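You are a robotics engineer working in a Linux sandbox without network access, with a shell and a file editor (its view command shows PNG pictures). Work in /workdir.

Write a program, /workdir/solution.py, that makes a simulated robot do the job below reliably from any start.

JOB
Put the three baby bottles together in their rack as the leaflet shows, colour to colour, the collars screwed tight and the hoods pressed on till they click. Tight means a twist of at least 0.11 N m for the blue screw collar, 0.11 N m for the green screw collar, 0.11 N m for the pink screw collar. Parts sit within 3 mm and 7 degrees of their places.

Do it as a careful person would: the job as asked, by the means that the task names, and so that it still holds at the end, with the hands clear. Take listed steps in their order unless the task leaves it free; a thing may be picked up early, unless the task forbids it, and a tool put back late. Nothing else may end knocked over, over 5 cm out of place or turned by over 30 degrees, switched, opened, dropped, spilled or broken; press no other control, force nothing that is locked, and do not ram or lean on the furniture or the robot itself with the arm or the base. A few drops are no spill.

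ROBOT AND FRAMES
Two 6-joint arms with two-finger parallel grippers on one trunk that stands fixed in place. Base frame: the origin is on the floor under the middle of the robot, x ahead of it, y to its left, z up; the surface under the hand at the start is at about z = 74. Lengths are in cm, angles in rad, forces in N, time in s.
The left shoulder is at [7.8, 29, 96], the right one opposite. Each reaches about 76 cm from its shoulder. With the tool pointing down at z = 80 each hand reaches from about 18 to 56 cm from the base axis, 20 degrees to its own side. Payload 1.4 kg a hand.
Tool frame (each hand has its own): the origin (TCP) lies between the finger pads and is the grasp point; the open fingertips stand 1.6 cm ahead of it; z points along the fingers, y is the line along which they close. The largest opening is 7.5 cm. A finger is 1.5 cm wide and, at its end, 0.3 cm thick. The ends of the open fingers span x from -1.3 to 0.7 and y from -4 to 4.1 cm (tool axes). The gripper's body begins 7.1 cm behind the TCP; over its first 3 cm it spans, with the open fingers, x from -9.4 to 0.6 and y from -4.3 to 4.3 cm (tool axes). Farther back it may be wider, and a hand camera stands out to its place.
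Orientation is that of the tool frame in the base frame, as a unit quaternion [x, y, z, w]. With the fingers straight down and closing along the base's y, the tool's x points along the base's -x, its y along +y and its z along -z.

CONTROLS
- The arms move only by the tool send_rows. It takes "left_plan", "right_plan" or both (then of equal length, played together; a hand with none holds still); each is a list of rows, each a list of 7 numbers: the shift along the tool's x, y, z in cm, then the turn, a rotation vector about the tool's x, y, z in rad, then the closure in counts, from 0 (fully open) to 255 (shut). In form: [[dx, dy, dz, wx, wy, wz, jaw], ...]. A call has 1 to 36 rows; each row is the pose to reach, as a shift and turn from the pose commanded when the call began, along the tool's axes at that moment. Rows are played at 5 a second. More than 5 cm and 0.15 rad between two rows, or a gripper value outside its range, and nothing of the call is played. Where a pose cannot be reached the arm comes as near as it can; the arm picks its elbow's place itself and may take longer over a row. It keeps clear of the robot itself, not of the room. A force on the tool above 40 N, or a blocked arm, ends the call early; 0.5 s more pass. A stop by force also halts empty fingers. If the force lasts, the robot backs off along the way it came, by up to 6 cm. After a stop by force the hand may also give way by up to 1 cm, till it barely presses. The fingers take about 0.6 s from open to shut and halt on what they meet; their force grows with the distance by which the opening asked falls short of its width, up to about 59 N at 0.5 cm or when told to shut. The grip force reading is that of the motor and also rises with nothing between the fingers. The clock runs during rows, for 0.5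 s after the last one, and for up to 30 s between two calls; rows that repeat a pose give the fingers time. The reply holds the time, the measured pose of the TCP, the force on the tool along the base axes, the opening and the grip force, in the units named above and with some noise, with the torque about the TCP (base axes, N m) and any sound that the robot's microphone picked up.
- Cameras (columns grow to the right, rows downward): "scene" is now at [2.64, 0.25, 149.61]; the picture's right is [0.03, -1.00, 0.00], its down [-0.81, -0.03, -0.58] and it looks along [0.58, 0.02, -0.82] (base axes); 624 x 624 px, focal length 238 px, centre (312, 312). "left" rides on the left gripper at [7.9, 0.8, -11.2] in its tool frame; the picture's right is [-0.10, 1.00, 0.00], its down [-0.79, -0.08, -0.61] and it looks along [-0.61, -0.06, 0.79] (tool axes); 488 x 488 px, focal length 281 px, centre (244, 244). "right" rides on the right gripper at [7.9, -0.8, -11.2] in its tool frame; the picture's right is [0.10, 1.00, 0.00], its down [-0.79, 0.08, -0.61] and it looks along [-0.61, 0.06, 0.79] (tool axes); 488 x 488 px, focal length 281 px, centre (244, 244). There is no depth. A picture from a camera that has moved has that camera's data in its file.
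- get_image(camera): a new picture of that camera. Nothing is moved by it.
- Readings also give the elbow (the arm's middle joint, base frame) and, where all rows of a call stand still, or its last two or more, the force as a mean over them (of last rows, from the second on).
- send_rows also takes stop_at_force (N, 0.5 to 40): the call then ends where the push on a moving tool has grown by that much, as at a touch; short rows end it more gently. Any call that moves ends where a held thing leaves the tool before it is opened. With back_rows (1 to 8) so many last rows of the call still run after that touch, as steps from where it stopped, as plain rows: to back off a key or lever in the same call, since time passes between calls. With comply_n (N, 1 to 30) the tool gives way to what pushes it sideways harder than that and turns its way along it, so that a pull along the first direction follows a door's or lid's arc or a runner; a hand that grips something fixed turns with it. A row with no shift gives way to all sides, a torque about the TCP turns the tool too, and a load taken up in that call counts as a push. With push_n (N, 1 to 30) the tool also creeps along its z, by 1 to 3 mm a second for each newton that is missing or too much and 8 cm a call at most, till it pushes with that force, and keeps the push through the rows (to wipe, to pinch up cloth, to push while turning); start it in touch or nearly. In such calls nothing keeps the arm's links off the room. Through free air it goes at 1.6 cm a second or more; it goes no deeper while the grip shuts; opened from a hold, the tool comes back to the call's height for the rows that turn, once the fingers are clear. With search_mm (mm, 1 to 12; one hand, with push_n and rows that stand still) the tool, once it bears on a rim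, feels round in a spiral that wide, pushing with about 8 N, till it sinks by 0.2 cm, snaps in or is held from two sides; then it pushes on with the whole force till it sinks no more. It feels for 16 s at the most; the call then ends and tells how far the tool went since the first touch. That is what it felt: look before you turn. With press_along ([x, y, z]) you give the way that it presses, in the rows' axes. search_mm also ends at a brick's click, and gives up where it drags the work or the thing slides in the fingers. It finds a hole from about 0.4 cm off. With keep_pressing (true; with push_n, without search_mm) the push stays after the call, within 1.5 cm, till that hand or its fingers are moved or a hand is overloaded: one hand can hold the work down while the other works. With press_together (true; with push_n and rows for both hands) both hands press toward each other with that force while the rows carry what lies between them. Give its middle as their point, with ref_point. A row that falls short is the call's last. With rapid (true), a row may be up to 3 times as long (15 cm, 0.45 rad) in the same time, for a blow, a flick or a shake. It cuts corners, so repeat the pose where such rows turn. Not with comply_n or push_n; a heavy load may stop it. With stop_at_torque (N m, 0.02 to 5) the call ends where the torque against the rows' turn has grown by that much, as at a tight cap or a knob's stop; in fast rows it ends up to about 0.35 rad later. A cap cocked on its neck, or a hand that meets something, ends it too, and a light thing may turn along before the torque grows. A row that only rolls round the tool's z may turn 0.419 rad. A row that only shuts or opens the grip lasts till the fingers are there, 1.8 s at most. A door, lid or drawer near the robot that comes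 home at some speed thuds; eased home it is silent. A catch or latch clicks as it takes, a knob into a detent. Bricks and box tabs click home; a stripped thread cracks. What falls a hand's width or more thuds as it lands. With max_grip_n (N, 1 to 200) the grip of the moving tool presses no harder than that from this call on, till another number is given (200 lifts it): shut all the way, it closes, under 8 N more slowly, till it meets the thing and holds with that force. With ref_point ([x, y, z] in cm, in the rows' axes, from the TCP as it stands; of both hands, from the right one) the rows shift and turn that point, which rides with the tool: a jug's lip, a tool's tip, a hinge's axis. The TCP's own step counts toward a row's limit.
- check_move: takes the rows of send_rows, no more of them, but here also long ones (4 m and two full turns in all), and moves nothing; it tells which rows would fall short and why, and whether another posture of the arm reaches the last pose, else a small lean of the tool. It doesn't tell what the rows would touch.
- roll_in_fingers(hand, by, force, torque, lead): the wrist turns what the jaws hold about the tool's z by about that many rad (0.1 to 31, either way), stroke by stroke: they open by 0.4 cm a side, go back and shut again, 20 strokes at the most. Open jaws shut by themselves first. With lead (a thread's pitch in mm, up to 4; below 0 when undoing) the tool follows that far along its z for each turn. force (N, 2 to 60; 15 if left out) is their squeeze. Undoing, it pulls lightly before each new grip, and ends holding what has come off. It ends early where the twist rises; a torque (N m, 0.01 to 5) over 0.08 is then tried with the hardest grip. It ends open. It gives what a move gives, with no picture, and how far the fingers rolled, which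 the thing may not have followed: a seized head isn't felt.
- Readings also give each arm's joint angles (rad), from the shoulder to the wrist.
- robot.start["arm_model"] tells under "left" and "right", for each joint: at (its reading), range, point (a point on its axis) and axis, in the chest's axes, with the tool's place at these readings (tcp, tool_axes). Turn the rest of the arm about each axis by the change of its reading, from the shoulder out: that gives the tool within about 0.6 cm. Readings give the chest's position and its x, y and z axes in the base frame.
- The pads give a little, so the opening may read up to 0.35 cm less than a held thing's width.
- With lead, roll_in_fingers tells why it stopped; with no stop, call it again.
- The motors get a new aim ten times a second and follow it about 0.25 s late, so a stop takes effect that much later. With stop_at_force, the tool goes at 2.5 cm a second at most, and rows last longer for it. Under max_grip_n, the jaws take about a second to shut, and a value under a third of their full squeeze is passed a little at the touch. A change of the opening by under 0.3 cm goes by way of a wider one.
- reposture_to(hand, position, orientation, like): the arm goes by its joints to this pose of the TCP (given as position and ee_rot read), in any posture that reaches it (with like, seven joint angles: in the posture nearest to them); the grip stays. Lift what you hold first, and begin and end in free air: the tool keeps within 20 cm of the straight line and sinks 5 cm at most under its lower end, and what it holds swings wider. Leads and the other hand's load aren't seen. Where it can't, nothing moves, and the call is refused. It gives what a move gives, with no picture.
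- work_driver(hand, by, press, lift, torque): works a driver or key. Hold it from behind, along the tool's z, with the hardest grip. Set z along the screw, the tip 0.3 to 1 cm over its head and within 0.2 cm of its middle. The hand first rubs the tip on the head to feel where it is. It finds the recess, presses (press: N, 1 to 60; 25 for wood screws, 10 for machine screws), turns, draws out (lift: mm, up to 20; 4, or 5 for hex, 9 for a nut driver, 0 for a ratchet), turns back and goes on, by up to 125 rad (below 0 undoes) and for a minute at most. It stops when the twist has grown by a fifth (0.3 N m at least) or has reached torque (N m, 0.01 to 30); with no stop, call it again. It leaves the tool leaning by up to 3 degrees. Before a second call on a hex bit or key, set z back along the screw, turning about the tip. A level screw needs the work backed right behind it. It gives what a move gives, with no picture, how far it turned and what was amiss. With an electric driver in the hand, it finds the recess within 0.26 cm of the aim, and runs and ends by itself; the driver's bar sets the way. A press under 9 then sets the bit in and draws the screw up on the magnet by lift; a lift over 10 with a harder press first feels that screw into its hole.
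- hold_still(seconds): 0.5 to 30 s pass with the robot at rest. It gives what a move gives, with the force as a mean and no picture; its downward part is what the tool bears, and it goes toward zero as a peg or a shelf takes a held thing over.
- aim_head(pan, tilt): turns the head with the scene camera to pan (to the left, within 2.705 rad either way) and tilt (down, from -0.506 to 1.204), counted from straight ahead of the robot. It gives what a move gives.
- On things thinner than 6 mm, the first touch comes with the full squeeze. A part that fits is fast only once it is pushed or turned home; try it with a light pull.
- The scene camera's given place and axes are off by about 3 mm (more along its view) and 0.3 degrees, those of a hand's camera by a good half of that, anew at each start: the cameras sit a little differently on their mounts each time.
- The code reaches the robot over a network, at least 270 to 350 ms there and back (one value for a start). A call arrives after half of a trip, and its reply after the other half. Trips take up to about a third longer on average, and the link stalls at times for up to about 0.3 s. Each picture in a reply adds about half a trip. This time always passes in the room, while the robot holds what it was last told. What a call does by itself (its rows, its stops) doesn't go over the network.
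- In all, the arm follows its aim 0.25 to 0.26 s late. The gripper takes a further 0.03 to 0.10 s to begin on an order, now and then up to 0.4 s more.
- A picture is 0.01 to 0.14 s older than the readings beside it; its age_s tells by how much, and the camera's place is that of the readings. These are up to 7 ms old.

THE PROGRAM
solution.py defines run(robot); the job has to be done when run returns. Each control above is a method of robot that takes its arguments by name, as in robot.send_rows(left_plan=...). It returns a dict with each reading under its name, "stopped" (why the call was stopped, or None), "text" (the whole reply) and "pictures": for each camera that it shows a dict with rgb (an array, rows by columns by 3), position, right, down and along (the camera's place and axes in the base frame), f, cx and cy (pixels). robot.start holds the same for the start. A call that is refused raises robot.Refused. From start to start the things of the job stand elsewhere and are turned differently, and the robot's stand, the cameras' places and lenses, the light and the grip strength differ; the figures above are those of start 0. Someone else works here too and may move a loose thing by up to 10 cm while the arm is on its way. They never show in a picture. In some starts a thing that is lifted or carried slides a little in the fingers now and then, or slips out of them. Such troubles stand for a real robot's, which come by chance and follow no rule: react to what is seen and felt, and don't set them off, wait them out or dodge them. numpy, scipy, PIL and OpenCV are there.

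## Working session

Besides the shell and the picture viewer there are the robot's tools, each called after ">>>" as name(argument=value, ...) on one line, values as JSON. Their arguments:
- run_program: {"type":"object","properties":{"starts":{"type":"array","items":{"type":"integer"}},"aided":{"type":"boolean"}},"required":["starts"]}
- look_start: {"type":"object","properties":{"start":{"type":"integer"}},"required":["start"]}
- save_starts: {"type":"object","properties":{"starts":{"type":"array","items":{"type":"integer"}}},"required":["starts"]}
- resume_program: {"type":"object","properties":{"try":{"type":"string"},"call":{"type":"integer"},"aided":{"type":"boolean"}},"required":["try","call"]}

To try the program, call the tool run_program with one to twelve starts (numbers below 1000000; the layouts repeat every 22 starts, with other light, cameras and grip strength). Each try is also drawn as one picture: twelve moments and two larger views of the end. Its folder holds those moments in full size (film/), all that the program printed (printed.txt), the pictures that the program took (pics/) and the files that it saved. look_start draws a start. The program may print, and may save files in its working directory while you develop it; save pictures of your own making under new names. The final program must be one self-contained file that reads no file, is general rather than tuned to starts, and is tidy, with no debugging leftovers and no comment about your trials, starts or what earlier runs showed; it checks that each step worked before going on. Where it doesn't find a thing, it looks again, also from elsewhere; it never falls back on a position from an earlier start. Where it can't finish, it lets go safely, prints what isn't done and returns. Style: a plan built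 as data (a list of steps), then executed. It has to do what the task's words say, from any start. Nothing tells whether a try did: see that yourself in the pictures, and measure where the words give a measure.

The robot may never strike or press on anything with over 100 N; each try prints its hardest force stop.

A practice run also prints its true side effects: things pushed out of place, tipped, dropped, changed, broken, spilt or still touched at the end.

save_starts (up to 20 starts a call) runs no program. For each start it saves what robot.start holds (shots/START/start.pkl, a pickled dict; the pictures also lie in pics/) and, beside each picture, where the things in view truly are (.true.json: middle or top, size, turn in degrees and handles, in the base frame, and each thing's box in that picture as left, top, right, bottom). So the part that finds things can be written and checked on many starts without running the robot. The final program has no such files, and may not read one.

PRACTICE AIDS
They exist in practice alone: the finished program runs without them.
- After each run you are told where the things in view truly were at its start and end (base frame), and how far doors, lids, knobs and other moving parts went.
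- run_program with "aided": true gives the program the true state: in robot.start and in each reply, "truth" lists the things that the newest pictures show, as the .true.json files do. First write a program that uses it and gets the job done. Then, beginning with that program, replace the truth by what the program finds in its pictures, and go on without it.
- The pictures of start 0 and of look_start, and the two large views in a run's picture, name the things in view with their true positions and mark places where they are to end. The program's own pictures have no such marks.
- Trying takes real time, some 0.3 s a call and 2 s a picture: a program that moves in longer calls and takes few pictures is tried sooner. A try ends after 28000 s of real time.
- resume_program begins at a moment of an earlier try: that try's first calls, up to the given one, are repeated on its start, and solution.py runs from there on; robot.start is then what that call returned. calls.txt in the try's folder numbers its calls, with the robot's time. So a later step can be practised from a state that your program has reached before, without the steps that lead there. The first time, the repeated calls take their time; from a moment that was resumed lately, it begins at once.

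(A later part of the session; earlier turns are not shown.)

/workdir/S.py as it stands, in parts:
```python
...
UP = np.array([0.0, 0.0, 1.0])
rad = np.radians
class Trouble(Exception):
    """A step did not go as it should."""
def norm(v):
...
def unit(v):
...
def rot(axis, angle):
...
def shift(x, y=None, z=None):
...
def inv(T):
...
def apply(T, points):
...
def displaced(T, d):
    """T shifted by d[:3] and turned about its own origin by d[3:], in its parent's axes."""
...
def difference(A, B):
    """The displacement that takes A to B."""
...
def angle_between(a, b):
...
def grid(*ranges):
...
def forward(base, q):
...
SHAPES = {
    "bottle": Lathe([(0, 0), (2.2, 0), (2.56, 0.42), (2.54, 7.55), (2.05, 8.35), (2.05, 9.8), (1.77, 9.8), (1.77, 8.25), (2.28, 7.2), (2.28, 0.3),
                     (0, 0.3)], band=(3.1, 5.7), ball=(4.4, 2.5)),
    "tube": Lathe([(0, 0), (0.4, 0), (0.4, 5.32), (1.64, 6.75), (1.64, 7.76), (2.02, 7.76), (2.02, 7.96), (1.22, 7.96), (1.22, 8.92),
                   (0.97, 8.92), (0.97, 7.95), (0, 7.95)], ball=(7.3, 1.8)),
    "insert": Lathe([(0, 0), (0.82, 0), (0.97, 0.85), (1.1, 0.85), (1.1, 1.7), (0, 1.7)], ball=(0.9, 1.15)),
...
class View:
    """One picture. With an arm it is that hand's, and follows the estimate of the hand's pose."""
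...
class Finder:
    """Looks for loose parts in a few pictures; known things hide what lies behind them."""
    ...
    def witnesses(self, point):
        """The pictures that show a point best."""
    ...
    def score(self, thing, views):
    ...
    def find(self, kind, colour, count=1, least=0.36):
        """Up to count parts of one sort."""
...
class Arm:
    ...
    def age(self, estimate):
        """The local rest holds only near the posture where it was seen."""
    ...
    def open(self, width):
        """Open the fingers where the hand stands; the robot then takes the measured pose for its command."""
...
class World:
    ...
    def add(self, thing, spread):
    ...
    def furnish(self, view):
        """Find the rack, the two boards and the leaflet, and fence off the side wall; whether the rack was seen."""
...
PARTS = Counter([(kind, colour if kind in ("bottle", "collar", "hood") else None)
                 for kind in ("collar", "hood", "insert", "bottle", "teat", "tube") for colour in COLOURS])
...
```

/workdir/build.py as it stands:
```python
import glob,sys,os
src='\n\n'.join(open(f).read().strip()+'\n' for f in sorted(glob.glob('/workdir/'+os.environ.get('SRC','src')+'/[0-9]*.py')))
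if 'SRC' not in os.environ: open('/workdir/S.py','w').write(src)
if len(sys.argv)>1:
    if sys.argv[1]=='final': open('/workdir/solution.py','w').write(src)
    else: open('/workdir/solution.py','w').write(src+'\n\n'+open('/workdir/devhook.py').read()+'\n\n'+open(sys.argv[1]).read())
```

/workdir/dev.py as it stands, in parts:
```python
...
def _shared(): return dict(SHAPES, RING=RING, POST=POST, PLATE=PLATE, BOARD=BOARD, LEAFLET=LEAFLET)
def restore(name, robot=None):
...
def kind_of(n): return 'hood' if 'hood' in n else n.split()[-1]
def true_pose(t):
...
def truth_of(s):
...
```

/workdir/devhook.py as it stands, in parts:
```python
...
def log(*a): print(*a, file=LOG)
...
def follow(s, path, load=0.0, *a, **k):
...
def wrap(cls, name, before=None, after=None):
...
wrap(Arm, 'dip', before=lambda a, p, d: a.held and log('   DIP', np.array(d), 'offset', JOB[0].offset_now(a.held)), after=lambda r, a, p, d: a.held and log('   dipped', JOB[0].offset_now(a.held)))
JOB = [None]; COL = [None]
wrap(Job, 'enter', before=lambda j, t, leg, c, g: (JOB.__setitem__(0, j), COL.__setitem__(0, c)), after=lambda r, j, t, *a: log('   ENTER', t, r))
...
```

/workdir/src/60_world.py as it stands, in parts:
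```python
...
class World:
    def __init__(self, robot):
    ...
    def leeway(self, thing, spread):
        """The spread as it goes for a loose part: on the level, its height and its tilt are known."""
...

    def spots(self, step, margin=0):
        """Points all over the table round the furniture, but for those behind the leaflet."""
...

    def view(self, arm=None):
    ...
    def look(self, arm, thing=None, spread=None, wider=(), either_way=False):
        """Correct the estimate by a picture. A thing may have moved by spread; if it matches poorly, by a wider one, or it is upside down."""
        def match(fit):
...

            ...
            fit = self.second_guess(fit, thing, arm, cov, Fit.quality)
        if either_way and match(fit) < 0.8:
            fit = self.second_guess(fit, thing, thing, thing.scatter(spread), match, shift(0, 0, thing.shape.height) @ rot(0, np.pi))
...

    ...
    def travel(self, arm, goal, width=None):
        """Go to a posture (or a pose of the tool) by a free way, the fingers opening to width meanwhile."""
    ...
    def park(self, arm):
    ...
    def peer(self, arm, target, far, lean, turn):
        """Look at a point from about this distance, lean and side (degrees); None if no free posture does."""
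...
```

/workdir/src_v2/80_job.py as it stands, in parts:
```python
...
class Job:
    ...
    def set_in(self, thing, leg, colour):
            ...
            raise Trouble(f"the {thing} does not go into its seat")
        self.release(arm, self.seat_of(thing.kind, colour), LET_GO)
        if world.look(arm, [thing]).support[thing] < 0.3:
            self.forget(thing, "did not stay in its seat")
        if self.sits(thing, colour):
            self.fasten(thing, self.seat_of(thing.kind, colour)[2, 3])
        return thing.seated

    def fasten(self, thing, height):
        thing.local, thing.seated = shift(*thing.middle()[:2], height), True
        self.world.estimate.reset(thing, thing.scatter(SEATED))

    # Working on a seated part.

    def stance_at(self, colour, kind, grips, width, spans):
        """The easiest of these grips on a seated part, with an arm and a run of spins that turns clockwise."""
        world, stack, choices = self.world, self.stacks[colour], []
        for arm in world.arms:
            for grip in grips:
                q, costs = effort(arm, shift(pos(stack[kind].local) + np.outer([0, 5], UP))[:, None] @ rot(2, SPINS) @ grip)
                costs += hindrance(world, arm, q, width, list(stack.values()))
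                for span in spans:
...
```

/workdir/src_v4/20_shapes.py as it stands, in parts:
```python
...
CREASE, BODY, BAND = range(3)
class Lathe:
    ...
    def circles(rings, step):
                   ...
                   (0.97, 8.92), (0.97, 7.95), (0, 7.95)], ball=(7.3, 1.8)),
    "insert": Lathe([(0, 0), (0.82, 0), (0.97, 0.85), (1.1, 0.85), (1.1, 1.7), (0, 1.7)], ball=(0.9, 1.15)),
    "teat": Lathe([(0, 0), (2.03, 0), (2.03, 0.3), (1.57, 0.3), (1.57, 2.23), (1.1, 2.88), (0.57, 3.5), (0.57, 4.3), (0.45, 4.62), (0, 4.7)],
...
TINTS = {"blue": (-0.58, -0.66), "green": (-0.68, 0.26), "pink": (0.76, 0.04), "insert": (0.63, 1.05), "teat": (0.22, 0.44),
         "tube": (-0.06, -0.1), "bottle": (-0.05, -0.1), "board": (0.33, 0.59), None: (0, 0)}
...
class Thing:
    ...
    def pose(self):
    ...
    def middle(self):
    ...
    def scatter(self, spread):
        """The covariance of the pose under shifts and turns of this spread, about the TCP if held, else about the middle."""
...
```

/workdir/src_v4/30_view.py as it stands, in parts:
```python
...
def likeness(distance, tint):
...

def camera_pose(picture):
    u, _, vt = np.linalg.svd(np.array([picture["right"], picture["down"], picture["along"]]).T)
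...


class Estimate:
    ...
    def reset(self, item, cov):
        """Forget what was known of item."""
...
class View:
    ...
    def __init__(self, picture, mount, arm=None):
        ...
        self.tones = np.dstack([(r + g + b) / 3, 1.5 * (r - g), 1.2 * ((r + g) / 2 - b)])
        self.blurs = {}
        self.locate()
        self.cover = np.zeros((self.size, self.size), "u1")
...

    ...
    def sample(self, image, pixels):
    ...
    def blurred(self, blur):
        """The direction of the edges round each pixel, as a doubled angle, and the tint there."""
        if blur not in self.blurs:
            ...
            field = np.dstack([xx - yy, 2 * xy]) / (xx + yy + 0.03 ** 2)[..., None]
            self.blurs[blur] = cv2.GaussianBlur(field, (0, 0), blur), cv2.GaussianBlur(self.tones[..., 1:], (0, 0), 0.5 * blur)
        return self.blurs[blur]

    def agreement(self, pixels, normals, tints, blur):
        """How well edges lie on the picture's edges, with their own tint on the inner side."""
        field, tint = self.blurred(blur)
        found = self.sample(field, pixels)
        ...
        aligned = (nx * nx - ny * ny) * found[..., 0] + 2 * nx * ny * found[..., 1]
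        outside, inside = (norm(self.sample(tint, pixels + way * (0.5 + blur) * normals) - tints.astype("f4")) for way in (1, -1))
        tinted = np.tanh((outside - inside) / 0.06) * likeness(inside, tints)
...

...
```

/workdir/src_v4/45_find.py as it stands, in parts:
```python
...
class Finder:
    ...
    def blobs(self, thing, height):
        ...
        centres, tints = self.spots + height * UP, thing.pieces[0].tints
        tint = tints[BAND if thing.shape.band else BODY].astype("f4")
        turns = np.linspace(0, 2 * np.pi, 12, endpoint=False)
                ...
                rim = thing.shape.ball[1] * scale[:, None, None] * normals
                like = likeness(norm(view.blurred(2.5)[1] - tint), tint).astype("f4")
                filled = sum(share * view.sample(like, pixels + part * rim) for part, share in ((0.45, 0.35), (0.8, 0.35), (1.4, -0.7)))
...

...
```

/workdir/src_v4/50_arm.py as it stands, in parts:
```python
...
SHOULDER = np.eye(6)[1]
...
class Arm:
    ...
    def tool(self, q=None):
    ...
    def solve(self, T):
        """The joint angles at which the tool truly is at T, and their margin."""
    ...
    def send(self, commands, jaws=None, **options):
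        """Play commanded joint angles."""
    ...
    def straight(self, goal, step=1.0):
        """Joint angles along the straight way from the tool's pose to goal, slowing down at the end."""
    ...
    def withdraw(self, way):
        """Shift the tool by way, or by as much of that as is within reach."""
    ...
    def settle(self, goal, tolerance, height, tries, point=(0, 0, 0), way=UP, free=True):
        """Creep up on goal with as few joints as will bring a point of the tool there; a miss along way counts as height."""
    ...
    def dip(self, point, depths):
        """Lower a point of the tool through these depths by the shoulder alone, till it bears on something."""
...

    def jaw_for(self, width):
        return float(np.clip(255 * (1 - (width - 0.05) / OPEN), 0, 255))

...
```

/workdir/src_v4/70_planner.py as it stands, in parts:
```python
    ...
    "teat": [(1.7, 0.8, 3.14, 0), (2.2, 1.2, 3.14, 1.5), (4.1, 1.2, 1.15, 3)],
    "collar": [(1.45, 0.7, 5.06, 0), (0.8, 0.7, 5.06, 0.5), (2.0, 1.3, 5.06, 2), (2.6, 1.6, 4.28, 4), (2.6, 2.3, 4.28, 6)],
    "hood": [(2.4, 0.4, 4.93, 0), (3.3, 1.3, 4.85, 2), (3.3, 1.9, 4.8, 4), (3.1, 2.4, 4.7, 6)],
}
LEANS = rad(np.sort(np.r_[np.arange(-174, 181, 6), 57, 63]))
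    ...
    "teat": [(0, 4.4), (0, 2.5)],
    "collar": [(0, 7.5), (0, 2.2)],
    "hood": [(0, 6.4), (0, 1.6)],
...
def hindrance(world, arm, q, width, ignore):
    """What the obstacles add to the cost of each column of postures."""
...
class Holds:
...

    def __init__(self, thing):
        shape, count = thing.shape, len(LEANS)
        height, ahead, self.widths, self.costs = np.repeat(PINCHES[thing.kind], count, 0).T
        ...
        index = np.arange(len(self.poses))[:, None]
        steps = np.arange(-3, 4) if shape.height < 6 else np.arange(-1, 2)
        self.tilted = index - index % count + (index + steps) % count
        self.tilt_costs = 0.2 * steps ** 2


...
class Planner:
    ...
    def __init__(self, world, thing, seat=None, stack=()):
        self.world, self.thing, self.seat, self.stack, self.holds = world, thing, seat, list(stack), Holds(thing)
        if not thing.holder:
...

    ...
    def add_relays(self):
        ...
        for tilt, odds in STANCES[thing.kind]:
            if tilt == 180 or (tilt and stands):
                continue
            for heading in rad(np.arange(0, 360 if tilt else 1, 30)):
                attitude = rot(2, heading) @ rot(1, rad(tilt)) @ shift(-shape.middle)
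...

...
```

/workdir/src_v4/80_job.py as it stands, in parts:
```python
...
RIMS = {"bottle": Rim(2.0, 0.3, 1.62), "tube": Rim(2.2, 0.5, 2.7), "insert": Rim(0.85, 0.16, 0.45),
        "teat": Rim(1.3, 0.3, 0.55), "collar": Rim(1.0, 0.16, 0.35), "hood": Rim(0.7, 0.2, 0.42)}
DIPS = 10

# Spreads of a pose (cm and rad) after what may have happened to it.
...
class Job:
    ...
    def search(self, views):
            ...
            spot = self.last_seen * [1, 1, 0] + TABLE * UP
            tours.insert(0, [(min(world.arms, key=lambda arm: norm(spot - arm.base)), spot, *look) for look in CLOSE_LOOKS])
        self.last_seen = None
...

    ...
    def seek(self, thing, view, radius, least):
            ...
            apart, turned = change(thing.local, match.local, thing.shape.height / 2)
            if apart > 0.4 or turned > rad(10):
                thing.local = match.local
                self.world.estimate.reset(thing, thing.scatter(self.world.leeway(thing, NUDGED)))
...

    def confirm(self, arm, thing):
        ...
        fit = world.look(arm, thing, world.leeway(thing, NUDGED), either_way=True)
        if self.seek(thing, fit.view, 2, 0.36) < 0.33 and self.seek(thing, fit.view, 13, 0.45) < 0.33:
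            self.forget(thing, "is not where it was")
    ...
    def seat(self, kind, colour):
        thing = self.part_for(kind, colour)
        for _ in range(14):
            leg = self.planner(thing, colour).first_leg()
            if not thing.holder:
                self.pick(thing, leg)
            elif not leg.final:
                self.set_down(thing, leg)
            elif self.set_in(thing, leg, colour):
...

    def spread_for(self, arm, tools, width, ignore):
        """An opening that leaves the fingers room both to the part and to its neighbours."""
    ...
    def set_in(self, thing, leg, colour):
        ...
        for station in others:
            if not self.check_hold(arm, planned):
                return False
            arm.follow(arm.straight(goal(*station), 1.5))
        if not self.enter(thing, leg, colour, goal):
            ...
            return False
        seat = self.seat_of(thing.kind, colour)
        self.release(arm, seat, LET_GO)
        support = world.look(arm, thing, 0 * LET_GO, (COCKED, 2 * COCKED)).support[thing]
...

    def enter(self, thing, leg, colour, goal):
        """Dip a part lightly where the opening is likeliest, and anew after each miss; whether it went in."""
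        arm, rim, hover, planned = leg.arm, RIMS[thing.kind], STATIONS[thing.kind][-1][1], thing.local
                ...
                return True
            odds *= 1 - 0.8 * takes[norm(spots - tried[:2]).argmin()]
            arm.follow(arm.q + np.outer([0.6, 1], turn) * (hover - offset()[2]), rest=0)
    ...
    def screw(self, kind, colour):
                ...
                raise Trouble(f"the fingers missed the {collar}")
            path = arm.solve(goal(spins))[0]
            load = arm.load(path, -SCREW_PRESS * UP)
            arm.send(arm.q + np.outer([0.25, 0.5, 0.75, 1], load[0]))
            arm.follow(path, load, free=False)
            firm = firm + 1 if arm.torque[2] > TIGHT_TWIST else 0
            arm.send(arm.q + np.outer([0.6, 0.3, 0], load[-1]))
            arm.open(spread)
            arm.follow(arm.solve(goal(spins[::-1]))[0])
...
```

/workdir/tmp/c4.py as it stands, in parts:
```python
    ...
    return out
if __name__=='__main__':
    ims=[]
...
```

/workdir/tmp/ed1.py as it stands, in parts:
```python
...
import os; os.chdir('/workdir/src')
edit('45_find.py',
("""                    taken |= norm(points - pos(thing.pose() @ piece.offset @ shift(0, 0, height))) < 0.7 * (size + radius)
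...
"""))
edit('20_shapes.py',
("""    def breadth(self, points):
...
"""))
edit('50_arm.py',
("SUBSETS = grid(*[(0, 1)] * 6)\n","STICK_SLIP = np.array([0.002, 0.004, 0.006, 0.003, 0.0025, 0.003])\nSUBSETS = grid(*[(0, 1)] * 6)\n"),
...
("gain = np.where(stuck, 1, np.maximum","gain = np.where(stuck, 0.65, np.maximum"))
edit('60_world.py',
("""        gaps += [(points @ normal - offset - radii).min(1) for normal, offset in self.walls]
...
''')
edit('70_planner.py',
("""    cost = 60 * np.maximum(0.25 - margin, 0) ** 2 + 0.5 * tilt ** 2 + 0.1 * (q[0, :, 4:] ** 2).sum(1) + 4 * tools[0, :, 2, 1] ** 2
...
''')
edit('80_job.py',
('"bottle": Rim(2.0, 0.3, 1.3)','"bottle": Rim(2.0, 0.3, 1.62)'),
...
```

```bash
cd /workdir; cp -r src src_v5; cat > tmp/far.py <<'E'
from dev import *
for s in range(22):
    out=[]
    for t in truth_of(s):
        r=min(norm(np.array(t['centre'][:2])-[6,30*k]) for k in (1,-1))
        if r>62: out.append(f"{kind_of(t['name'])} {r:.1f} z{t['centre'][2]} t{t['tilt']}")
    print(s,'; '.join(out))
E
cd tmp; python3 far.py; cat pl.py | head -40; cat plall.sh
```

```text
0 bottle 70.5 z78.9 t0
1 teat 67.5 z76.3 t0
2 teat 70.0 z76.3 t0; hood 73.2 z76.4 t0
3 
4 
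5 bottle 72.4 z78.9 t0; hood 72.5 z76.4 t0
6 collar 63.9 z75.3 t0
7 bottle 65.9 z76.5 t90; teat 68.1 z76.3 t0; collar 74.3 z75.3 t0
8 insert 62.9 z74.9 t0
9 bottle 72.0 z78.9 t0; teat 66.9 z76.3 t0
10 
11 
12 bottle 66.0 z76.5 t90; teat 67.7 z76.3 t0; tube 65.5 z75.3 t78; hood 67.6 z76.4 t0
13 teat 63.4 z76.3 t0
14 hood 67.1 z76.4 t0
15 bottle 65.7 z76.5 t90; teat 65.4 z76.3 t0; collar 65.2 z75.3 t0
16 
17 bottle 66.3 z78.9 t0; collar 64.8 z75.3 t0
18 hood 75.3 z76.4 t0
19 insert 69.1 z74.9 t0; hood 73.7 z76.4 t0
20 bottle 65.6 z76.5 t90
21 
from replay import *
import time
H={"bottle":0,"tube":2.0,"insert":10.07,"teat":9.97,"collar":8.65,"hood":10.6}
def do(s,verbose=False):
    w,found,T=pickle.load(open(f'data/world{s}.pkl','rb'));t0=time.time()
    for t in found:
        t.shape=t.pieces[0].shape=SHAPES[t.kind]
        tr=[x for x in T if kind_of(x['name'])==t.kind and norm(t.middle()-x['centre'])<1.5]
        if tr and t.kind=='insert' and abs(np.degrees(angle_between(t.local[:3,2],UP))-tr[0]['tilt'])>90:t.local=true_pose(tr[0])
        w.add(t,np.full(6,.1))
    stacks={c:[] for c in COLOURS};out=[]
    seat=lambda k,c:shift(pos(w.rack.local@shift(0,(1-COLOURS.index(c))*RING_PITCH,0.8+H[k])))
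    for k in H:
        for c in COLOURS:
            cand=[t for t in found if t.kind==k and not t.seated and t.colour in(None,c)]
            if not cand:out.append(f'NONE {k}');continue
            if len(cand)>1:
                free=[x for x in COLOURS if not any(t.kind==k for t in stacks[x])]
                M=np.array([[min(Planner(w,t,seat(k,x),stacks[x]).cheapest()[0],15) for t in cand] for x in free])
                i,j=linear_sum_assignment(M);t=cand[j[list(i).index(free.index(c))]] if free.index(c) in i else cand[0]
            else:t=cand[0]
            t1=time.time();P=Planner(w,t,seat(k,c),stacks[c]);cost,legs=P.cheapest();d=cost
            if cost>7:P.add_relays();cost,legs=P.cheapest()
            desc=' '.join(f"{l.arm.name[0]}{np.degrees(np.arctan2(-l.grip[2,0],-l.grip[2,2])):.0f}"+(f'd{l.doubt:g}' if l.doubt else '')+(f'f{l.fall:.1f}' if l.final and l.fall else '') for l in legs)
            if verbose or len(legs)!=1 or cost>8:out.append(f'{t}{t.middle()[:2].round().astype(int)}t{np.degrees(angle_between(t.local[:3,2],UP)):.0f}>{c[0]} {d:.0f}/{cost:.1f} [{desc}] {time.time()-t1:.0f}s')
            t.local=seat(k,c);t.seated=True;stacks[c].append(t)
    print(s,f'{time.time()-t0:.0f}s',*out,sep='\n   ',flush=True)
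for s in sys.argv[1:]:do(int(s),len(sys.argv)==2)
python3 build.py; (python3 tmp/pl.py $(seq 0 2 21) > tmp/a.txt 2>&1 & python3 tmp/pl.py $(seq 1 2 21) > tmp/b.txt 2>&1; wait); cat tmp/a.txt tmp/b.txt | paste -sd' ' | sed 's/ \([0-9]\+\)    \([0-9]\+s\)/\n\1 \2/g; s/    / | /g'
```

```bash
cd /workdir; cat > tmp/p1.py <<'E'
from ed import *
S='/workdir/src/'
edit(S+'20_shapes.py',
 ('[(0, 0), (0.82, 0), (0.97, 0.85), (1.1, 0.85), (1.1, 1.7), (0, 1.7)]','[(0, 0), (0.88, 0), (0.88, 0.85), (1.1, 0.85), (1.1, 1.7), (0, 1.7)]'))
edit(S+'30_view.py',
 ('''def camera_pose(picture):''','''def unlikeness(colours, tints):
    """How far colours (a tint and its glare) lie from tints; glare bleaches the pale teats."""
    pale = norm(tints - TINTS["teat"]) < 0.01
    return norm(colours[..., :2] - tints.astype("f4")) * (1 - 0.75 * pale * colours[..., 2])


def camera_pose(picture):'''),
 ('''        self.blurs = {}
''','''        self.glare, self.blurs = np.clip((np.exp(g) - 227) / 25, 0, 1), {}
'''),
 ('''as a doubled angle, and the tint there."""''','''as a doubled angle, and the colour there."""'''),
 ('''cv2.GaussianBlur(self.tones[..., 1:], (0, 0), 0.5 * blur)''','''cv2.GaussianBlur(np.dstack([self.tones[..., 1:], self.glare]), (0, 0), 0.5 * blur)'''),
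 ('''        field, tint = self.blurred(blur)''','''        field, colours = self.blurred(blur)'''),
 ('''(norm(self.sample(tint, pixels + way * (0.5 + blur) * normals) - tints.astype("f4")) for way''','''(unlikeness(self.sample(colours, pixels + way * (0.5 + blur) * normals), tints) for way'''))
edit(S+'45_find.py',
 ('''        tint = tints[BAND if thing.shape.band else BODY].astype("f4")''','''        tint = tints[BAND if thing.shape.band else BODY]'''),
 ('''likeness(norm(view.blurred(2.5)[1] - tint), tint)''','''likeness(unlikeness(view.blurred(2.5)[1], tint), tint)'''))
edit(S+'50_arm.py',
 ('''    def jaw_for(self, width):''','''    def wriggle(self, goal, force):
        """Bear down toward goal with this force to spare, going round in small circles."""
        start, turns = self.tool(), np.linspace(0, 2, 13)[1:]
        moves = np.outer(np.minimum(turns, 1), difference(start, goal))
        moves[:, :2] += 0.25 * np.minimum(1, 2.5 - 2.5 * abs(turns - 1))[:, None] * rot(2, 2 * np.pi * turns)[:, :2, 0]
        path = self.solve(displaced(start, moves))[0]
        self.follow(np.vstack([path, path[-1] + 0.002 * SHOULDER]), self.load(self.q, -force * UP), free=False)

    def jaw_for(self, width):'''))
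edit(S+'60_world.py',
 ('''        if either_way and match(fit) < 0.8:''','''        if either_way and match(fit) < 0.8 and abs(unit(thing.middle() - fit.view.eye) @ thing.pose()[:3, 2]) < np.cos(rad(25)):'''),
 ('''    def spots(self, step, margin=0):''','''    def nearer_arm(self, point):
        return min(self.arms, key=lambda arm: norm(point - arm.base))

    def spots(self, step, margin=0):'''))
edit(S+'70_planner.py',
 (', (2.0, 1.3, 5.06, 2), (2.6, 1.6, 4.28, 4), (2.6, 2.3, 4.28, 6)],',', (2.0, 1.3, 5.06, 2), (2.6, 1.6, 4.28, 4)],'),
 (', (3.3, 1.3, 4.85, 2), (3.3, 1.9, 4.8, 4), (3.1, 2.4, 4.7, 6)],',', (3.3, 1.3, 4.85, 2), (3.3, 1.9, 4.8, 4)],'),
 ('''"collar": [(0, 7.5), (0, 2.2)]''','''"collar": [(0, 7.5), (0, 2.5)]'''),
 ('''    def __init__(self, thing):
        shape, count = thing.shape, len(LEANS)''','''    def __init__(self, thing, slapdash=False):
        shape, count = thing.shape, len(LEANS)'''),
 ('''        steps = np.arange(-3, 4) if shape.height < 6 else np.arange(-1, 2)
''','''        most = 7 if slapdash else 3 if shape.height < 6 else 1
        steps = np.arange(-most, most + 1)
'''),
 ('''list(stack), Holds(thing)''','''list(stack), Holds(thing, seat is None and thing.holder)'''),
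 ('''            if tilt == 180 or (tilt and stands):
                continue
            for heading in rad(np.arange(0, 360 if tilt else 1, 30)):''','''            if (tilt == 180 and not (thing.holder and shape.height < 3)) or (tilt and stands):
                continue
            for heading in rad(np.arange(0, 360 if 0 < tilt < 180 else 1, 30)):'''))
edit(S+'80_job.py',
 ('''"teat": Rim(1.3, 0.3, 0.55), "collar": Rim(1.0, 0.16, 0.35)''','''"teat": Rim(1.8, 0.2, 0.45), "collar": Rim(1.8, 0.25, 0.35)'''),
 ('''DIPS = 10
''','''DIPS, WRIGGLE_PRESS = 8, 2

# How far from a shoulder the squat parts can be gripped, and how they are dragged from farther away.
FARTHEST = {"collar": 69.0, "hood": 69.5}
FINGERTIP = np.array([0, 0, 1.6])
DRAG, DRAG_PRESS = 6.0, 3
'''),
 ('''(min(world.arms, key=lambda arm: norm(spot - arm.base)), spot, *look)''','''(world.nearer_arm(spot), spot, *look)'''),
 ('''            if apart > 0.4 or turned > rad(10):
''','''            if apart > 0.8 or (turned < rad(150) and (apart > 0.4 or turned > rad(10))):
'''),
 ('''        if self.seek(thing, fit.view, 2, 0.36) < 0.33 and''','''        if fit.support[thing] < 0.85 and self.seek(thing, fit.view, 2, 0.36) < 0.33 and'''),
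 ('''        for _ in range(14):
            leg = self.planner(thing, colour).first_leg()
''','''        for _ in range(14):
            if not thing.holder and norm((thing.middle() - self.world.nearer_arm(thing.middle()).base)[:2]) > FARTHEST.get(kind, np.inf):
                self.draw_near(thing)
                continue
            leg = self.planner(thing, colour).first_leg()
'''),
 ('''    def spread_for(self''','''    def draw_near(self, thing):
        """Drag a part toward the robot with shut fingertips that bear on the far side of its top."""
        world, arm = self.world, self.world.nearer_arm(thing.middle())
        out = unit((thing.middle() - arm.base) * [1, 1, 0])

        def goal(choice, back=0, height=0):
            beyond, lean, spin, roll = choice.T
            top = np.r_[thing.middle()[:2], apply(thing.pose(), thing.shape.rims)[:, 2].max() + 0.3 + height]
            return (shift(top + np.multiply.outer(beyond - back, out)) @ rot(2, np.arctan2(out[1], out[0]) + spin)
                    @ rot(1, np.pi - lean) @ rot(2, roll) @ shift(-FINGERTIP))

        def choose(rolls):
            choices = grid(np.arange(0.5, 2.65, 0.15), rad(np.arange(50, 82, 3)), rad(np.arange(-8, 9, 4)), rolls)
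            q, margin = arm.solve(np.array([goal(choices), goal(choices, DRAG), goal(choices, 0, 2.5), goal(choices, 1, 3.5)]))
            able = margin.min(0) > 0.03
            if not able.any():
                raise Trouble(f"the {thing} is out of reach")
            return choices[able][(hindrance(world, arm, q[:, able], 0, [thing]) + choices[able, :2] @ [-2, 3]).argmin()]

        choice = choose(rad([-90, 90]))
        world.park(arm.partner)
        world.travel(arm, goal(choice, 1, 3.5), 0)
        if not self.confirm(arm, thing):
            return
        choice = choose(choice[3:])
        arm.follow(arm.straight(goal(choice, 0, 1.5)))
        arm.settle(goal(choice, 0, 1.5), 0.25, 0.6, 2)
        world.look(arm, thing, world.leeway(thing, 0.2 * NUDGED))
        arm.dip(FINGERTIP, [1.5, 2.0])
        arm.sweep(arm.solve(np.array([goal(choice, back) for back in np.linspace(0, DRAG, 13)]))[0], DRAG_PRESS)
        arm.relax()
        arm.withdraw(4 * UP)
        thing.local = shift(-0.7 * DRAG * out) @ thing.local
        world.look(arm, thing, world.leeway(thing, np.r_[2, 2, NUDGED[2:]]))
        self.confirm(arm, thing)

    def spread_for(self'''),
 ('''            path = arm.solve(goal(spins))[0]
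            load = arm.load(path, -SCREW_PRESS * UP)
            arm.send(arm.q + np.outer([0.25, 0.5, 0.75, 1], load[0]))
            arm.follow(path, load, free=False)
            firm = firm + 1 if arm.torque[2] > TIGHT_TWIST else 0
            arm.send(arm.q + np.outer([0.6, 0.3, 0], load[-1]))
''','''            arm.sweep(arm.solve(goal(spins))[0], SCREW_PRESS)
            firm = firm + 1 if arm.torque[2] > TIGHT_TWIST else 0
            arm.relax()
'''))
edit(S+'50_arm.py',
 ('''    def wriggle(self''','''    def sweep(self, path, force):
        """Bear down with this force, and go on doing so along path."""
        load = self.load(path, -force * UP)
        self.send(self.q + np.outer([0.25, 0.5, 0.75, 1], load[0]))
        self.follow(path, load, free=False)

    def relax(self):
        """Take the strain out of the joints."""
        self.send(self.q + np.outer([0.6, 0.3, 0], self.command - self.q))

    def wriggle(self'''))
between(S+'80_job.py','''        seat = self.seat_of(thing.kind, colour)
        self.release''','''    def enter(self''','''        self.release(arm, self.seat_of(thing.kind, colour), LET_GO)
        return self.check_seat(arm, thing, colour)

    def check_seat(self, arm, thing, colour):
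        """See that a part has stayed in its seat, in case of doubt from two more sides."""
        world, seat = self.world, self.seat_of(thing.kind, colour)
        for turn in (None, 30, -30):
            if turn:
                thing.local = seat
                world.estimate.reset(thing, thing.scatter(LET_GO))
                world.peer(arm, thing.middle(), 20, 45, turn)
            support = world.look(arm, thing, 0 * LET_GO, (COCKED, 2 * COCKED)).support[thing]
            if thing.clicked or (support > 0.3 and self.sits(thing, colour)):
                self.fasten(thing, seat[2, 3])
                return True
        if support <= 0.3:
            self.forget(thing, "did not stay in its seat")
        return False

''')
between(S+'80_job.py','''            if not self.check_hold(arm, planned):
                return False
            if thing.clicked or self.sits''','''            odds *= 1''','''            height = np.inf
            while True:
                steady = self.check_hold(arm, planned)
                if thing.clicked or self.sits(thing, colour, max(rim.passed, leg.fall + 0.25)):
                    if steady and offset()[2] > leg.fall + 0.4:
                        arm.follow(arm.straight(shift(tried * [1, 1, 0]) @ goal(0, leg.fall + 0.1), 0.5), free=False)
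                    return True
                if not steady:
                    return False
                if offset()[2] > height - 0.25 or norm(offset()[:2]) > 0.8:
                    break
                height = offset()[2]
                arm.wriggle(shift(aim if height > rim.height - 0.3 else 0 * aim) @ goal(0, max(height - 1.2, leg.fall)), WRIGGLE_PRESS)
''')
edit(S+'80_job.py',('''"""Dip a part lightly where the opening is likeliest, and anew after each miss; whether it went in."""''','''"""Dip a part where the opening is likeliest, wriggle it while that gets it deeper, and begin anew after a miss; whether it went in."""'''))
edit('/workdir/devhook.py',("JOB = [None];","wrap(Arm, 'wriggle', before=lambda a, g, f: log('   WRIGGLE'))\nwrap(Job, 'draw_near', before=lambda j, t: (FOCUS.__setitem__(0, t), log('DRAW', t, t.middle())))\nJOB = [None];"))
E
cd tmp; python3 p1.py; cd ..; python3 build.py; cd tmp; python3 te.py 034_start55 19,21,23,25,27,41,43,45,47,49 teat 2>&1 | tail -8 | cut -c1-400
```

```text
[ 46. -59.]0.67 [ 44. -31.]0.42 [ 29. -49.]0.42 [53.  8.]0.41 [ 55. -49.]0.38 [ 32. -52.]0.35 [55. 23.]0.35 [ 38. -52.]0.34 [ 34. -30.]0.34 [47.  6.]0.32 [ 30. -30.]0.32 [56. 27.]0.32 [ 29. -45.]0.31 [ 30. -41.]0.31 [ 56. -42.]0.31 [ 67. -25.]0.3 [52.  6.]0.29 [ 41. -46.]0.28 [ 39. -30.]0.28 [53. 21.]0.28 [ 43. -25.]0.28 [ 69. -38.]0.27 [ 52. -49.]0.26 [56.  6.]0.26 [ 46. -44.]0.25
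[36.5, -44.1, 77.1] 0 blob 0.18 score 0.46 [ 36.62 -44.52  77.15] [np.float64(0.4), np.float64(0.51), np.float64(0.3)]
[45.8, -59.3, 76.3] 0 blob 0.67 score 0.64 [ 46.11 -59.78  76.35] [np.float64(0.56), np.float64(0.57), np.float64(0.54)]
[45.6, -48.0, 77.1] 0 blob 0.22 score 0.51 [ 45.74 -48.52  77.15] [np.float64(0.48), np.float64(0.4), np.float64(0.5)]
```

View /workdir/tmp/m.png

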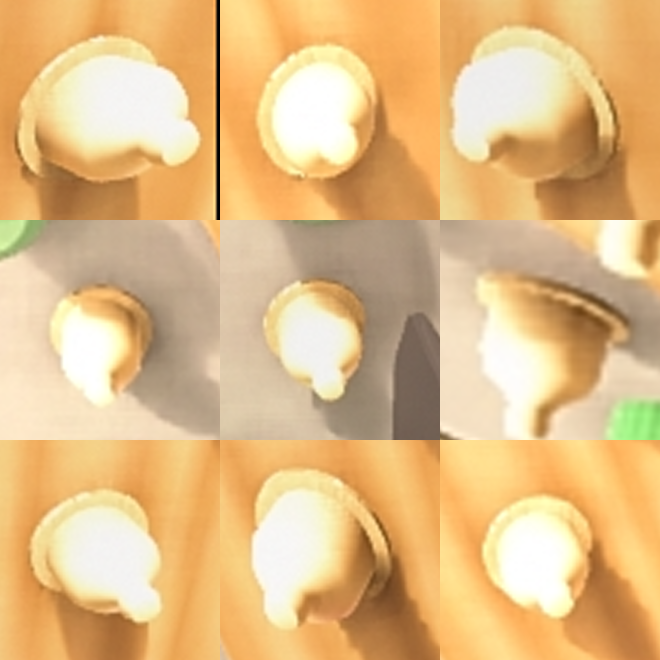

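```bash
cd /workdir; for d in runs/0[23]*; do n=$(ls $d/snap/00[0-5]*.pkl 2>/dev/null | wc -l); [ $n -gt 5 ] && echo -n "$(basename $d):$n "; done; echo; grep -E "^(FOUND|STEP)" runs/034_start22/log.txt | head -4 | cut -c1-500; ls runs/022_start0 | head -20; ls data | head -50 | tr '\n' ' '; du -sh runs; df -h /workdir | tail -1
```

```text
021_start0:11 021_start7:11 022_start0:11 022_start1:11 022_start10:11 022_start2:11 022_start3:11 022_start4:11 022_start5:11 022_start6:11 022_start7:11 022_start8:11 022_start9:11 023_start11:11 023_start12:11 023_start13:11 023_start14:11 023_start15:11 023_start16:11 023_start17:11 023_start18:11 023_start19:11 023_start20:11 023_start21:11 030_start23:19 030_start25:21 030_start28:19 030_start31:21 030_start33:20 030_start36:24 034_start22:20 034_start24:24 034_start27:21 034_start29:18 034_start34:24 034_start50:20 034_start55:24 034_start63:21 035_start18:13 035_start2:13 035_start5:13 035_start7:13 
STEP survey #0 t=0 cpu=0
FOUND blue collar[ 46 -51]t0 green collar[ 47 -32]t0 pink collar[ 39 -13]t0 blue hood[ 45 -41]t0 green hood[ 62 -35]t0 pink hood[ 74 -55]t0 insert[43 20]t0 insert[35 20]t0 insert[54 26]t0 blue bottle[49 47]t0 green bottle[77 30]t0 pink bottle[38 -4]t0 teat[62 -7]t0 teat[ 46 -21]t4 teat[ 36 -40]t0 tube[48 34]t78 tube[36 37]t91 tube[27 29]t82 MISSING {}
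STEP secure tube None #27 t=45.5 cpu=26
STEP free_hands #30 t=76.4 cpu=31
calls.pkl
calls.txt
film
film.png
log.txt
pics
printed.txt
snap
solution.py
surveyed.pkl
truth.pkl
survey0.pkl survey1.pkl survey10.pkl survey11.pkl survey12.pkl survey13.pkl survey14.pkl survey15.pkl survey16.pkl survey17.pkl survey18.pkl survey19.pkl survey2.pkl survey20.pkl survey21.pkl survey3.pkl survey4.pkl survey5.pkl survey6.pkl survey7.pkl survey8.pkl survey9.pkl world0.pkl world1.pkl world10.pkl world11.pkl world12.pkl world13.pkl world14.pkl world15.pkl world16.pkl world17.pkl world18.pkl world19.pkl world2.pkl world20.pkl world21.pkl world3.pkl world4.pkl world5.pkl world6.pkl world7.pkl world8.pkl world9.pkl 5.1G	runs
/dev/vda        252G  7.2G   74G   9% /
```

```bash
cd /workdir; cat > tmp/sv_cache.py <<'E'
from dev import *
runs=[d for d in sorted(glob.glob('/workdir/runs/0*')) if os.path.basename(d)[:3] in sys.argv[2].split(',')]
os.makedirs('/workdir/data/sv',exist_ok=True)
for d in runs[int(sys.argv[1])::2]:
    s=int(d.split('start')[1]); fs=sorted(glob.glob(d+'/snap/*.pkl'))[:11]; out=[]; TT=[]
    for k,f in enumerate(fs):
        w,arm,p,T=restore(f); TT+=T or []
        rgb=cv2.imdecode(p['rgb'],1); v=View(dict(p,rgb=rgb),arm.mount if arm else w.head,arm)
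        if not arm: w.furnish(v)
        else:
            w.view=lambda a,v=v:v; w.look(arm)
        out.append((p,arm,v.mount,))
    U=list(truth_of(s%22))
    for t in TT:
        if kind_of(t['name']) in SHAPES and not any(kind_of(o['name'])==kind_of(t['name']) and norm(np.array(o['centre'])-t['centre'])<2.5 for o in U):U.append(t)
    del w.view
    ids={id(v):k for k,v in sys.modules['dev']._shared().items()}
    class P(pickle.Pickler):
        def persistent_id(s,o): return ids.get(id(o))
    with open(f'/workdir/data/sv/{s}.pkl','wb') as f:P(f).dump((w,out,U))
    print(s,len(U),end='; ',flush=True)
E
cat > tmp/sv.py <<'E'
from dev import *
import time
def get(s):
    w,pics,U=restore(f'/workdir/data/sv/{s}.pkl'); views=[]
    for p,arm,m in pics:
        rgb=cv2.imdecode(p['rgb'],1); v=View(dict(p,rgb=rgb),m,arm); v.rgb=rgb; views.append(v)
    return w,views,U
def all_starts(): return sorted(int(os.path.basename(f)[:-4]) for f in glob.glob('/workdir/data/sv/*.pkl'))
def do(s):
    w,views,U=get(s); t0=time.time(); F=Finder(views,w.furniture,w.things,w.spots(0.6)); found=[]
    for (k,c),n in PARTS.items(): found+=F.find(k,c,n,0.42)
    out=[];used=set()
    for t in found:
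        m=[(i,u) for i,u in enumerate(U) if kind_of(u['name'])==t.kind and norm(t.middle()-u['centre'])<2.2]
        F.known.remove(t); sc=F.score(t,F.witnesses(t.middle())); F.known.append(t)
        tilt=np.degrees(angle_between(t.local[:3,2],UP))
        if not m: out.append(f'FALSE? {t}{t.middle()[:2].round()} t{tilt:.0f} s{sc:.2f}')
        else:
            used.add(m[0][0]);u=m[0][1]
            if abs(tilt-u['tilt'])>20 or (u['tilt']>20 and u['tilt']<160 and angle_between(t.local[:3,2],true_pose(u)[:3,2])>0.4): out.append(f'pose {t}{t.middle()[:2].round()} t{tilt:.0f}/{u["tilt"]}')
            elif sc<0.48: out.append(f'weak {t} {sc:.2f}')
    out+=[f"MISSED {u['name']}{u['centre']} t{u['tilt']}" for i,u in enumerate(U) if i not in used]
    print(s,f'{len(found)}/{len(U)} {time.time()-t0:.0f}s',*out,sep=' | ',flush=True)
if __name__=='__main__':
    for s in ([int(a) for a in sys.argv[2:]] or all_starts())[int(sys.argv[1])::2]: do(s)
E
cat > tmp/svall.sh <<'E'
cd /workdir; python3 build.py; cd tmp; (python3 sv.py 0 $@ > a.txt 2>&1 & python3 sv.py 1 $@ > b.txt 2>&1; wait); sort -n a.txt b.txt | cut -c1-330
E
cd tmp; (python3 sv_cache.py 0 022,023,030,034 2>&1 | tail -3 & python3 sv_cache.py 1 022,023,030,034 2>&1 | tail -3; wait)
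```

```text
    w,arm,p,T=restore(f); TT+=T or []
    ^^^^^^^^^
ValueError: not enough values to unpack (expected 4, got 3)
    w,arm,p,T=restore(f); TT+=T or []
    ^^^^^^^^^
ValueError: not enough values to unpack (expected 4, got 3)
```

```bash
cd /workdir/tmp; python3 - <<'E'
from dev import *
x=restore(sorted(glob.glob('/workdir/runs/022_start0/snap/*.pkl'))[3]); print([type(a) for a in x]); print(x[2].keys(), type(x[2]['rgb']), x[2]['rgb'].shape); print(vars(x[0]).keys(), vars(x[1]).keys())
y=restore(sorted(glob.glob('/workdir/runs/034_start22/snap/*.pkl'))[3]); print(vars(y[0]).keys(), vars(y[1]).keys()); print(len(x[1].error),len(y[1].error))
E
```

```text
[<class 'S.World'>, <class 'S.View'>, <class 'list'>]Traceback (most recent call last):
  File "<stdin>", line 2, in <module>
AttributeError: 'list' object has no attribute 'keys'
```

```bash
cd /workdir/tmp; cat replay.py | head -40; python3 - <<'E'
from dev import *
x=pickle.load(open('/workdir/data/survey0.pkl','rb')); print(type(x), len(x), [type(a) for a in x][:5])
E
```

```text
<class 'tuple'> 2 [<class 'list'>, <class 'list'>]cat: replay.py: No such file or directory
```

```bash
cd /workdir; cat replay.py | head -40; cd tmp; python3 - <<'E'
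from dev import *
x=pickle.load(open('/workdir/data/survey0.pkl','rb')); print(len(x[0]), type(x[0][1]), x[0][1].keys() if hasattr(x[0][1],'keys') else [type(a) for a in x[0][1]])
E
```

```text
from dev import *
class Stub:
    def __init__(s):
        s.start={'text':''}
        for h,y in(('left',14),('right',-14)):s.start.update({h+'_position':[30,y,99],h+'_ee_rot':[0,1,0,0],h+'_grip_width':7.5,h+'_wrist_force':[0,0,0],h+'_wrist_torque':[0,0,0]})
    def get_image(s,camera):return {'pictures':{camera:s.pic}}
def feed(w,d):
    G=d['G'];w.robot.pic=dict(rgb=cv2.imdecode(d['png'],1),position=G[:3,3],right=G[:3,0],down=G[:3,1],along=G[:3,2],f=d['f'],cx=d['c'][0],cy=d['c'][1])
    if d['cam']=='scene':return None
    a=w.arms[d['cam']=='right'];a.q=d['q'];a.width=d['width'];return a
def draw(v,rgb,things,sc=2,arrows=False,hide=None):
    im=cv2.resize(np.ascontiguousarray(rgb[...,::-1]),None,fx=sc,fy=sc,interpolation=cv2.INTER_CUBIC)
    for t in things:
        P,T,C=v.outline(t,things if hide is None else hide)
        if not len(P):continue
        px,n=v.normals(apply(t.pose(),P),T@axes(t.pose()).T)
        for p,k,c in zip((px+.5)*sc,n,C):
            if arrows and c.any():cv2.line(im,tuple(p.astype(int)),tuple((p+6*k).astype(int)),(0,0,255))
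            a,b=p.astype(int);im[b:b+2,a:a+2]=(0,255,255) if c.any() else (255,255,0)
    return im
11 <class 'dict'> dict_keys(['cam', 'png', 'G', 'f', 'c', 'q', 'width'])
```

```bash
cd /workdir; python3 - <<'E'
from tmp.ed import *
edit('tmp/sv_cache.py',("runs=[d for d in sorted(glob.glob('/workdir/runs/0*')) if os.path.basename(d)[:3] in sys.argv[2].split(',')]","import copy\nruns=[d for d in sorted(glob.glob('/workdir/runs/0*')) if os.path.basename(d)[:3] in sys.argv[2].split(',')]"),
("    for k,f in enumerate(fs):\n","""    if s<22:
        w=restore(sorted(glob.glob('/workdir/runs/034_start22/snap/*.pkl'))[0])[0]; w.head.grey=None; fs=[]
        for d_ in pickle.load(open(f'/workdir/data/survey{s}.pkl','rb'))[0]:
            G=d_['G'];p=dict(rgb=d_['png'],position=G[:3,3],right=G[:3,0],down=G[:3,1],along=G[:3,2],f=d_['f'],cx=d_['c'][0],cy=d_['c'][1])
            arm=None if d_['cam']=='scene' else w.arms[d_['cam']=='right']
            if arm: arm.q=d_['q'];arm.width=d_['width'];arm.camera=inv(forward(arm.base,arm.q))@camera_pose(p);arm.age(w.estimate)
            v=View(dict(p,rgb=cv2.imdecode(p['rgb'],1)),arm.mount if arm else w.head,arm)
            if not arm: w.furnish(v)
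            else: w.view=lambda a,v=v:v; w.look(arm)
            a=copy.deepcopy(arm); out.append((p,a,a.mount if a else w.head))
    for k,f in enumerate(fs):
"""))
E
cd tmp; (python3 sv_cache.py 0 022,023,030,034 2>&1 | tail -3 & python3 sv_cache.py 1 022,023,030,034 2>&1 | tail -3; wait); time bash svall.sh
```

```text
0 16; 10 16; 3 16; 5 16; 7 16; 9 17; 12 16; 14 16; 16 16; 18 16; 20 16; 23 16; 28 17; 33 17; 22 16; 27 16; 34 16; 55 17; 1 16; 2 16; 4 16; 6 17; 8 16; 11 17; 13 16; 15 16; 17 16; 19 16; 21 16; 25 16; 31 17; 36 16; 24 16; 29 16; 50 17; 63 16; 0 | 18/16 15s | FALSE? pink collar[ 39. -13.] t0 s0.86 | FALSE? pink hood[ 74. -55.] t0 s0.86
1 | 16/16 20s | FALSE? pink collar[ 53. -62.] t0 s0.68 | FALSE? pink hood[ 40. -43.] t0 s0.69 | weak blue bottle 0.48 | MISSED vent tube[64.2, 31.0, 75.3] t78 | MISSED vent tube[45.9, 31.3, 75.7] t84
2 | 18/16 19s | FALSE? pink collar[ 40. -44.] t0 s0.84 | FALSE? pink hood[ 32. -42.] t0 s0.76
3 | 17/16 21s | FALSE? pink collar[ 34. -19.] t0 s0.86 | FALSE? pink hood[ 50. -32.] t0 s0.69 | MISSED bottle teat[27.0, -30.8, 76.8] t16
4 | 18/16 20s | FALSE? pink collar[34. -4.] t0 s0.88 | FALSE? pink hood[ 48. -32.] t0 s0.79
5 | 17/16 31s | FALSE? pink collar[ 41. -49.] t0 s0.81 | FALSE? pink hood[ 67. -45.] t0 s0.68 | weak green bottle 0.43 | MISSED bottle teat[31.5, -37.1, 76.8] t13
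6 | 17/17 22s | FALSE? pink hood[ 24. -41.] t0 s0.75 | MISSED vent tube[21.6, 25.0, 75.7] t84
7 | 18/16 25s | FALSE? pink collar[ 35. -19.] t10 s0.88 | FALSE? pink hood[ 31. -39.] t2 s0.61 | pose green bottle[72. 37.] t90/90 | weak tube 0.41
8 | 18/16 25s | FALSE? pink collar[42.  3.] t0 s0.85 | FALSE? pink hood[ 64. -33.] t3 s0.59 | weak tube 0.44
9 | 18/17 26s | FALSE? pink hood[ 42. -27.] t0 s0.83
10 | 18/16 32s | FALSE? pink collar[ 43. -49.] t0 s0.85 | FALSE? pink hood[ 28. -21.] t0 s0.70 | pose tube[28. 10.] t78/78
11 | 18/17 15s | FALSE? pink hood[ 27. -52.] t6 s0.73 | pose insert[29. 36.] t0/180 | pose blue bottle[67. 19.] t90/90
12 | 18/16 30s | FALSE? pink collar[ 49. -55.] t0 s0.80 | FALSE? pink hood[ 33. -26.] t0 s0.88 | pose blue bottle[72. 21.] t90/90 | weak green bottle 0.45 | weak pink bottle 0.47
13 | 18/16 25s | FALSE? pink collar[ 62. -14.] t0 s0.84 | FALSE? pink hood[ 41. -15.] t0 s0.86
14 | 18/16 20s | FALSE? pink collar[ 30. -35.] t0 s0.83 | FALSE? pink hood[ 29. -19.] t0 s0.92 | weak tube 0.47
15 | 18/16 18s | FALSE? pink collar[ 50. -30.] t0 s0.83 | FALSE? pink hood[ 38. -42.] t0 s0.62 | pose green bottle[72. 28.] t90/90 | pose tube[53. 25.] t78/78
16 | 18/16 21s | FALSE? pink collar[ 37. -25.] t0 s0.80 | FALSE? pink hood[ 66. -38.] t0 s0.90 | weak teat 0.45
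17 | 18/16 24s | FALSE? pink collar[ 39. -25.] t0 s0.88 | FALSE? pink hood[ 25. -45.] t3 s0.65 | pose pink bottle[33. 42.] t90/90 | weak tube 0.47
18 | 18/16 19s | FALSE? pink collar[ 58. -38.] t0 s0.83 | FALSE? pink hood[ 39. -17.] t0 s0.68
19 | 18/16 26s | FALSE? pink collar[ 46. -43.] t0 s0.82 | FALSE? pink hood[33. -2.] t0 s0.85 | weak pink bottle 0.47
20 | 18/16 18s | FALSE? pink collar[ 66. -40.] t10 s0.79 | FALSE? pink hood[ 70. -29.] t0 s0.85 | pose pink bottle[71. 38.] t90/90
21 | 17/16 28s | FALSE? pink collar[30. -7.] t0 s0.87 | FALSE? pink hood[ 31. -55.] t0 s0.74 | weak teat 0.30 | MISSED blue baby bottle[63.3, 48.7, 78.9] t0
22 | 17/16 24s | FALSE? pink collar[ 39. -13.] t0 s0.76 | FALSE? pink hood[ 74. -55.] t0 s0.72 | weak blue bottle 0.46 | FALSE? tube[27. 29.] t82 s0.36 | MISSED vent tube[36.0, 36.6, 76.0] t79 | MISSED vent tube[33.4, 42.5, 75.3] t78
23 | 18/16 20s | FALSE? pink collar[ 53. -63.] t0 s0.69 | FALSE? pink hood[ 40. -43.] t0 s0.73 | pose insert[60.  0.] t85/0
24 | 17/16 26s | FALSE? pink collar[ 39. -44.] t0 s0.75 | FALSE? pink hood[ 32. -42.] t7 s0.65 | weak tube 0.45 | MISSED blue baby bottle[33.5, 28.1, 79.7] t0
25 | 18/16 21s | FALSE? pink collar[ 35. -19.] t0 s0.88 | FALSE? pink hood[ 50. -33.] t0 s0.69
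27 | 18/16 24s | FALSE? pink collar[ 40. -49.] t0 s0.82 | FALSE? pink hood[ 66. -46.] t0 s0.71
28 | 17/17 25s | FALSE? pink hood[ 24. -41.] t3 s0.70 | pose insert[21. 35.] t180/0 | MISSED vent tube[21.6, 25.0, 75.7] t84
29 | 18/16 24s | FALSE? pink collar[ 35. -20.] t6 s0.85 | FALSE? pink hood[ 32. -39.] t2 s0.59 | pose green bottle[72. 37.] t90/90 | weak tube 0.44
31 | 18/17 20s | FALSE? pink hood[ 42. -27.] t0 s0.83
33 | 18/17 28s | FALSE? pink hood[ 27. -52.] t3 s0.68 | pose blue bottle[67. 20.] t90/90
34 | 17/16 15s | FALSE? pink collar[ 49. -55.] t0 s0.86 | FALSE? pink hood[ 33. -27.] t0 s0.93 | pose blue bottle[71. 21.] t90/90 | MISSED green baby bottle[67.0, 34.9, 78.9] t0
36 | 17/16 20s | FALSE? pink collar[ 30. -34.] t0 s0.83 | FALSE? pink hood[ 30. -18.] t0 s0.91 | weak tube 0.44 | MISSED green baby bottle[61.5, 48.5, 78.9] t0
50 | 18/17 23s | FALSE? pink hood[ 25. -41.] t2 s0.79 | pose insert[21. 35.] t180/0 | pose insert[37. 41.] t58/0 | pose tube[22. 25.] t84/84
55 | 16/17 24s | FALSE? pink hood[ 27. -53.] t10 s0.60 | pose blue bottle[67. 19.] t90/90 | MISSED bottle teat[36.5, -44.1, 77.1] t0 | MISSED bottle teat[45.6, -48.0, 77.1] t0
63 | 18/16 24s | FALSE? pink collar[ 46. -42.] t0 s0.78 | FALSE? pink hood[33. -2.] t0 s0.93 | weak pink bottle 0.44
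real	6m53.262s
user	13m33.797s
sys	0m5.276s
```

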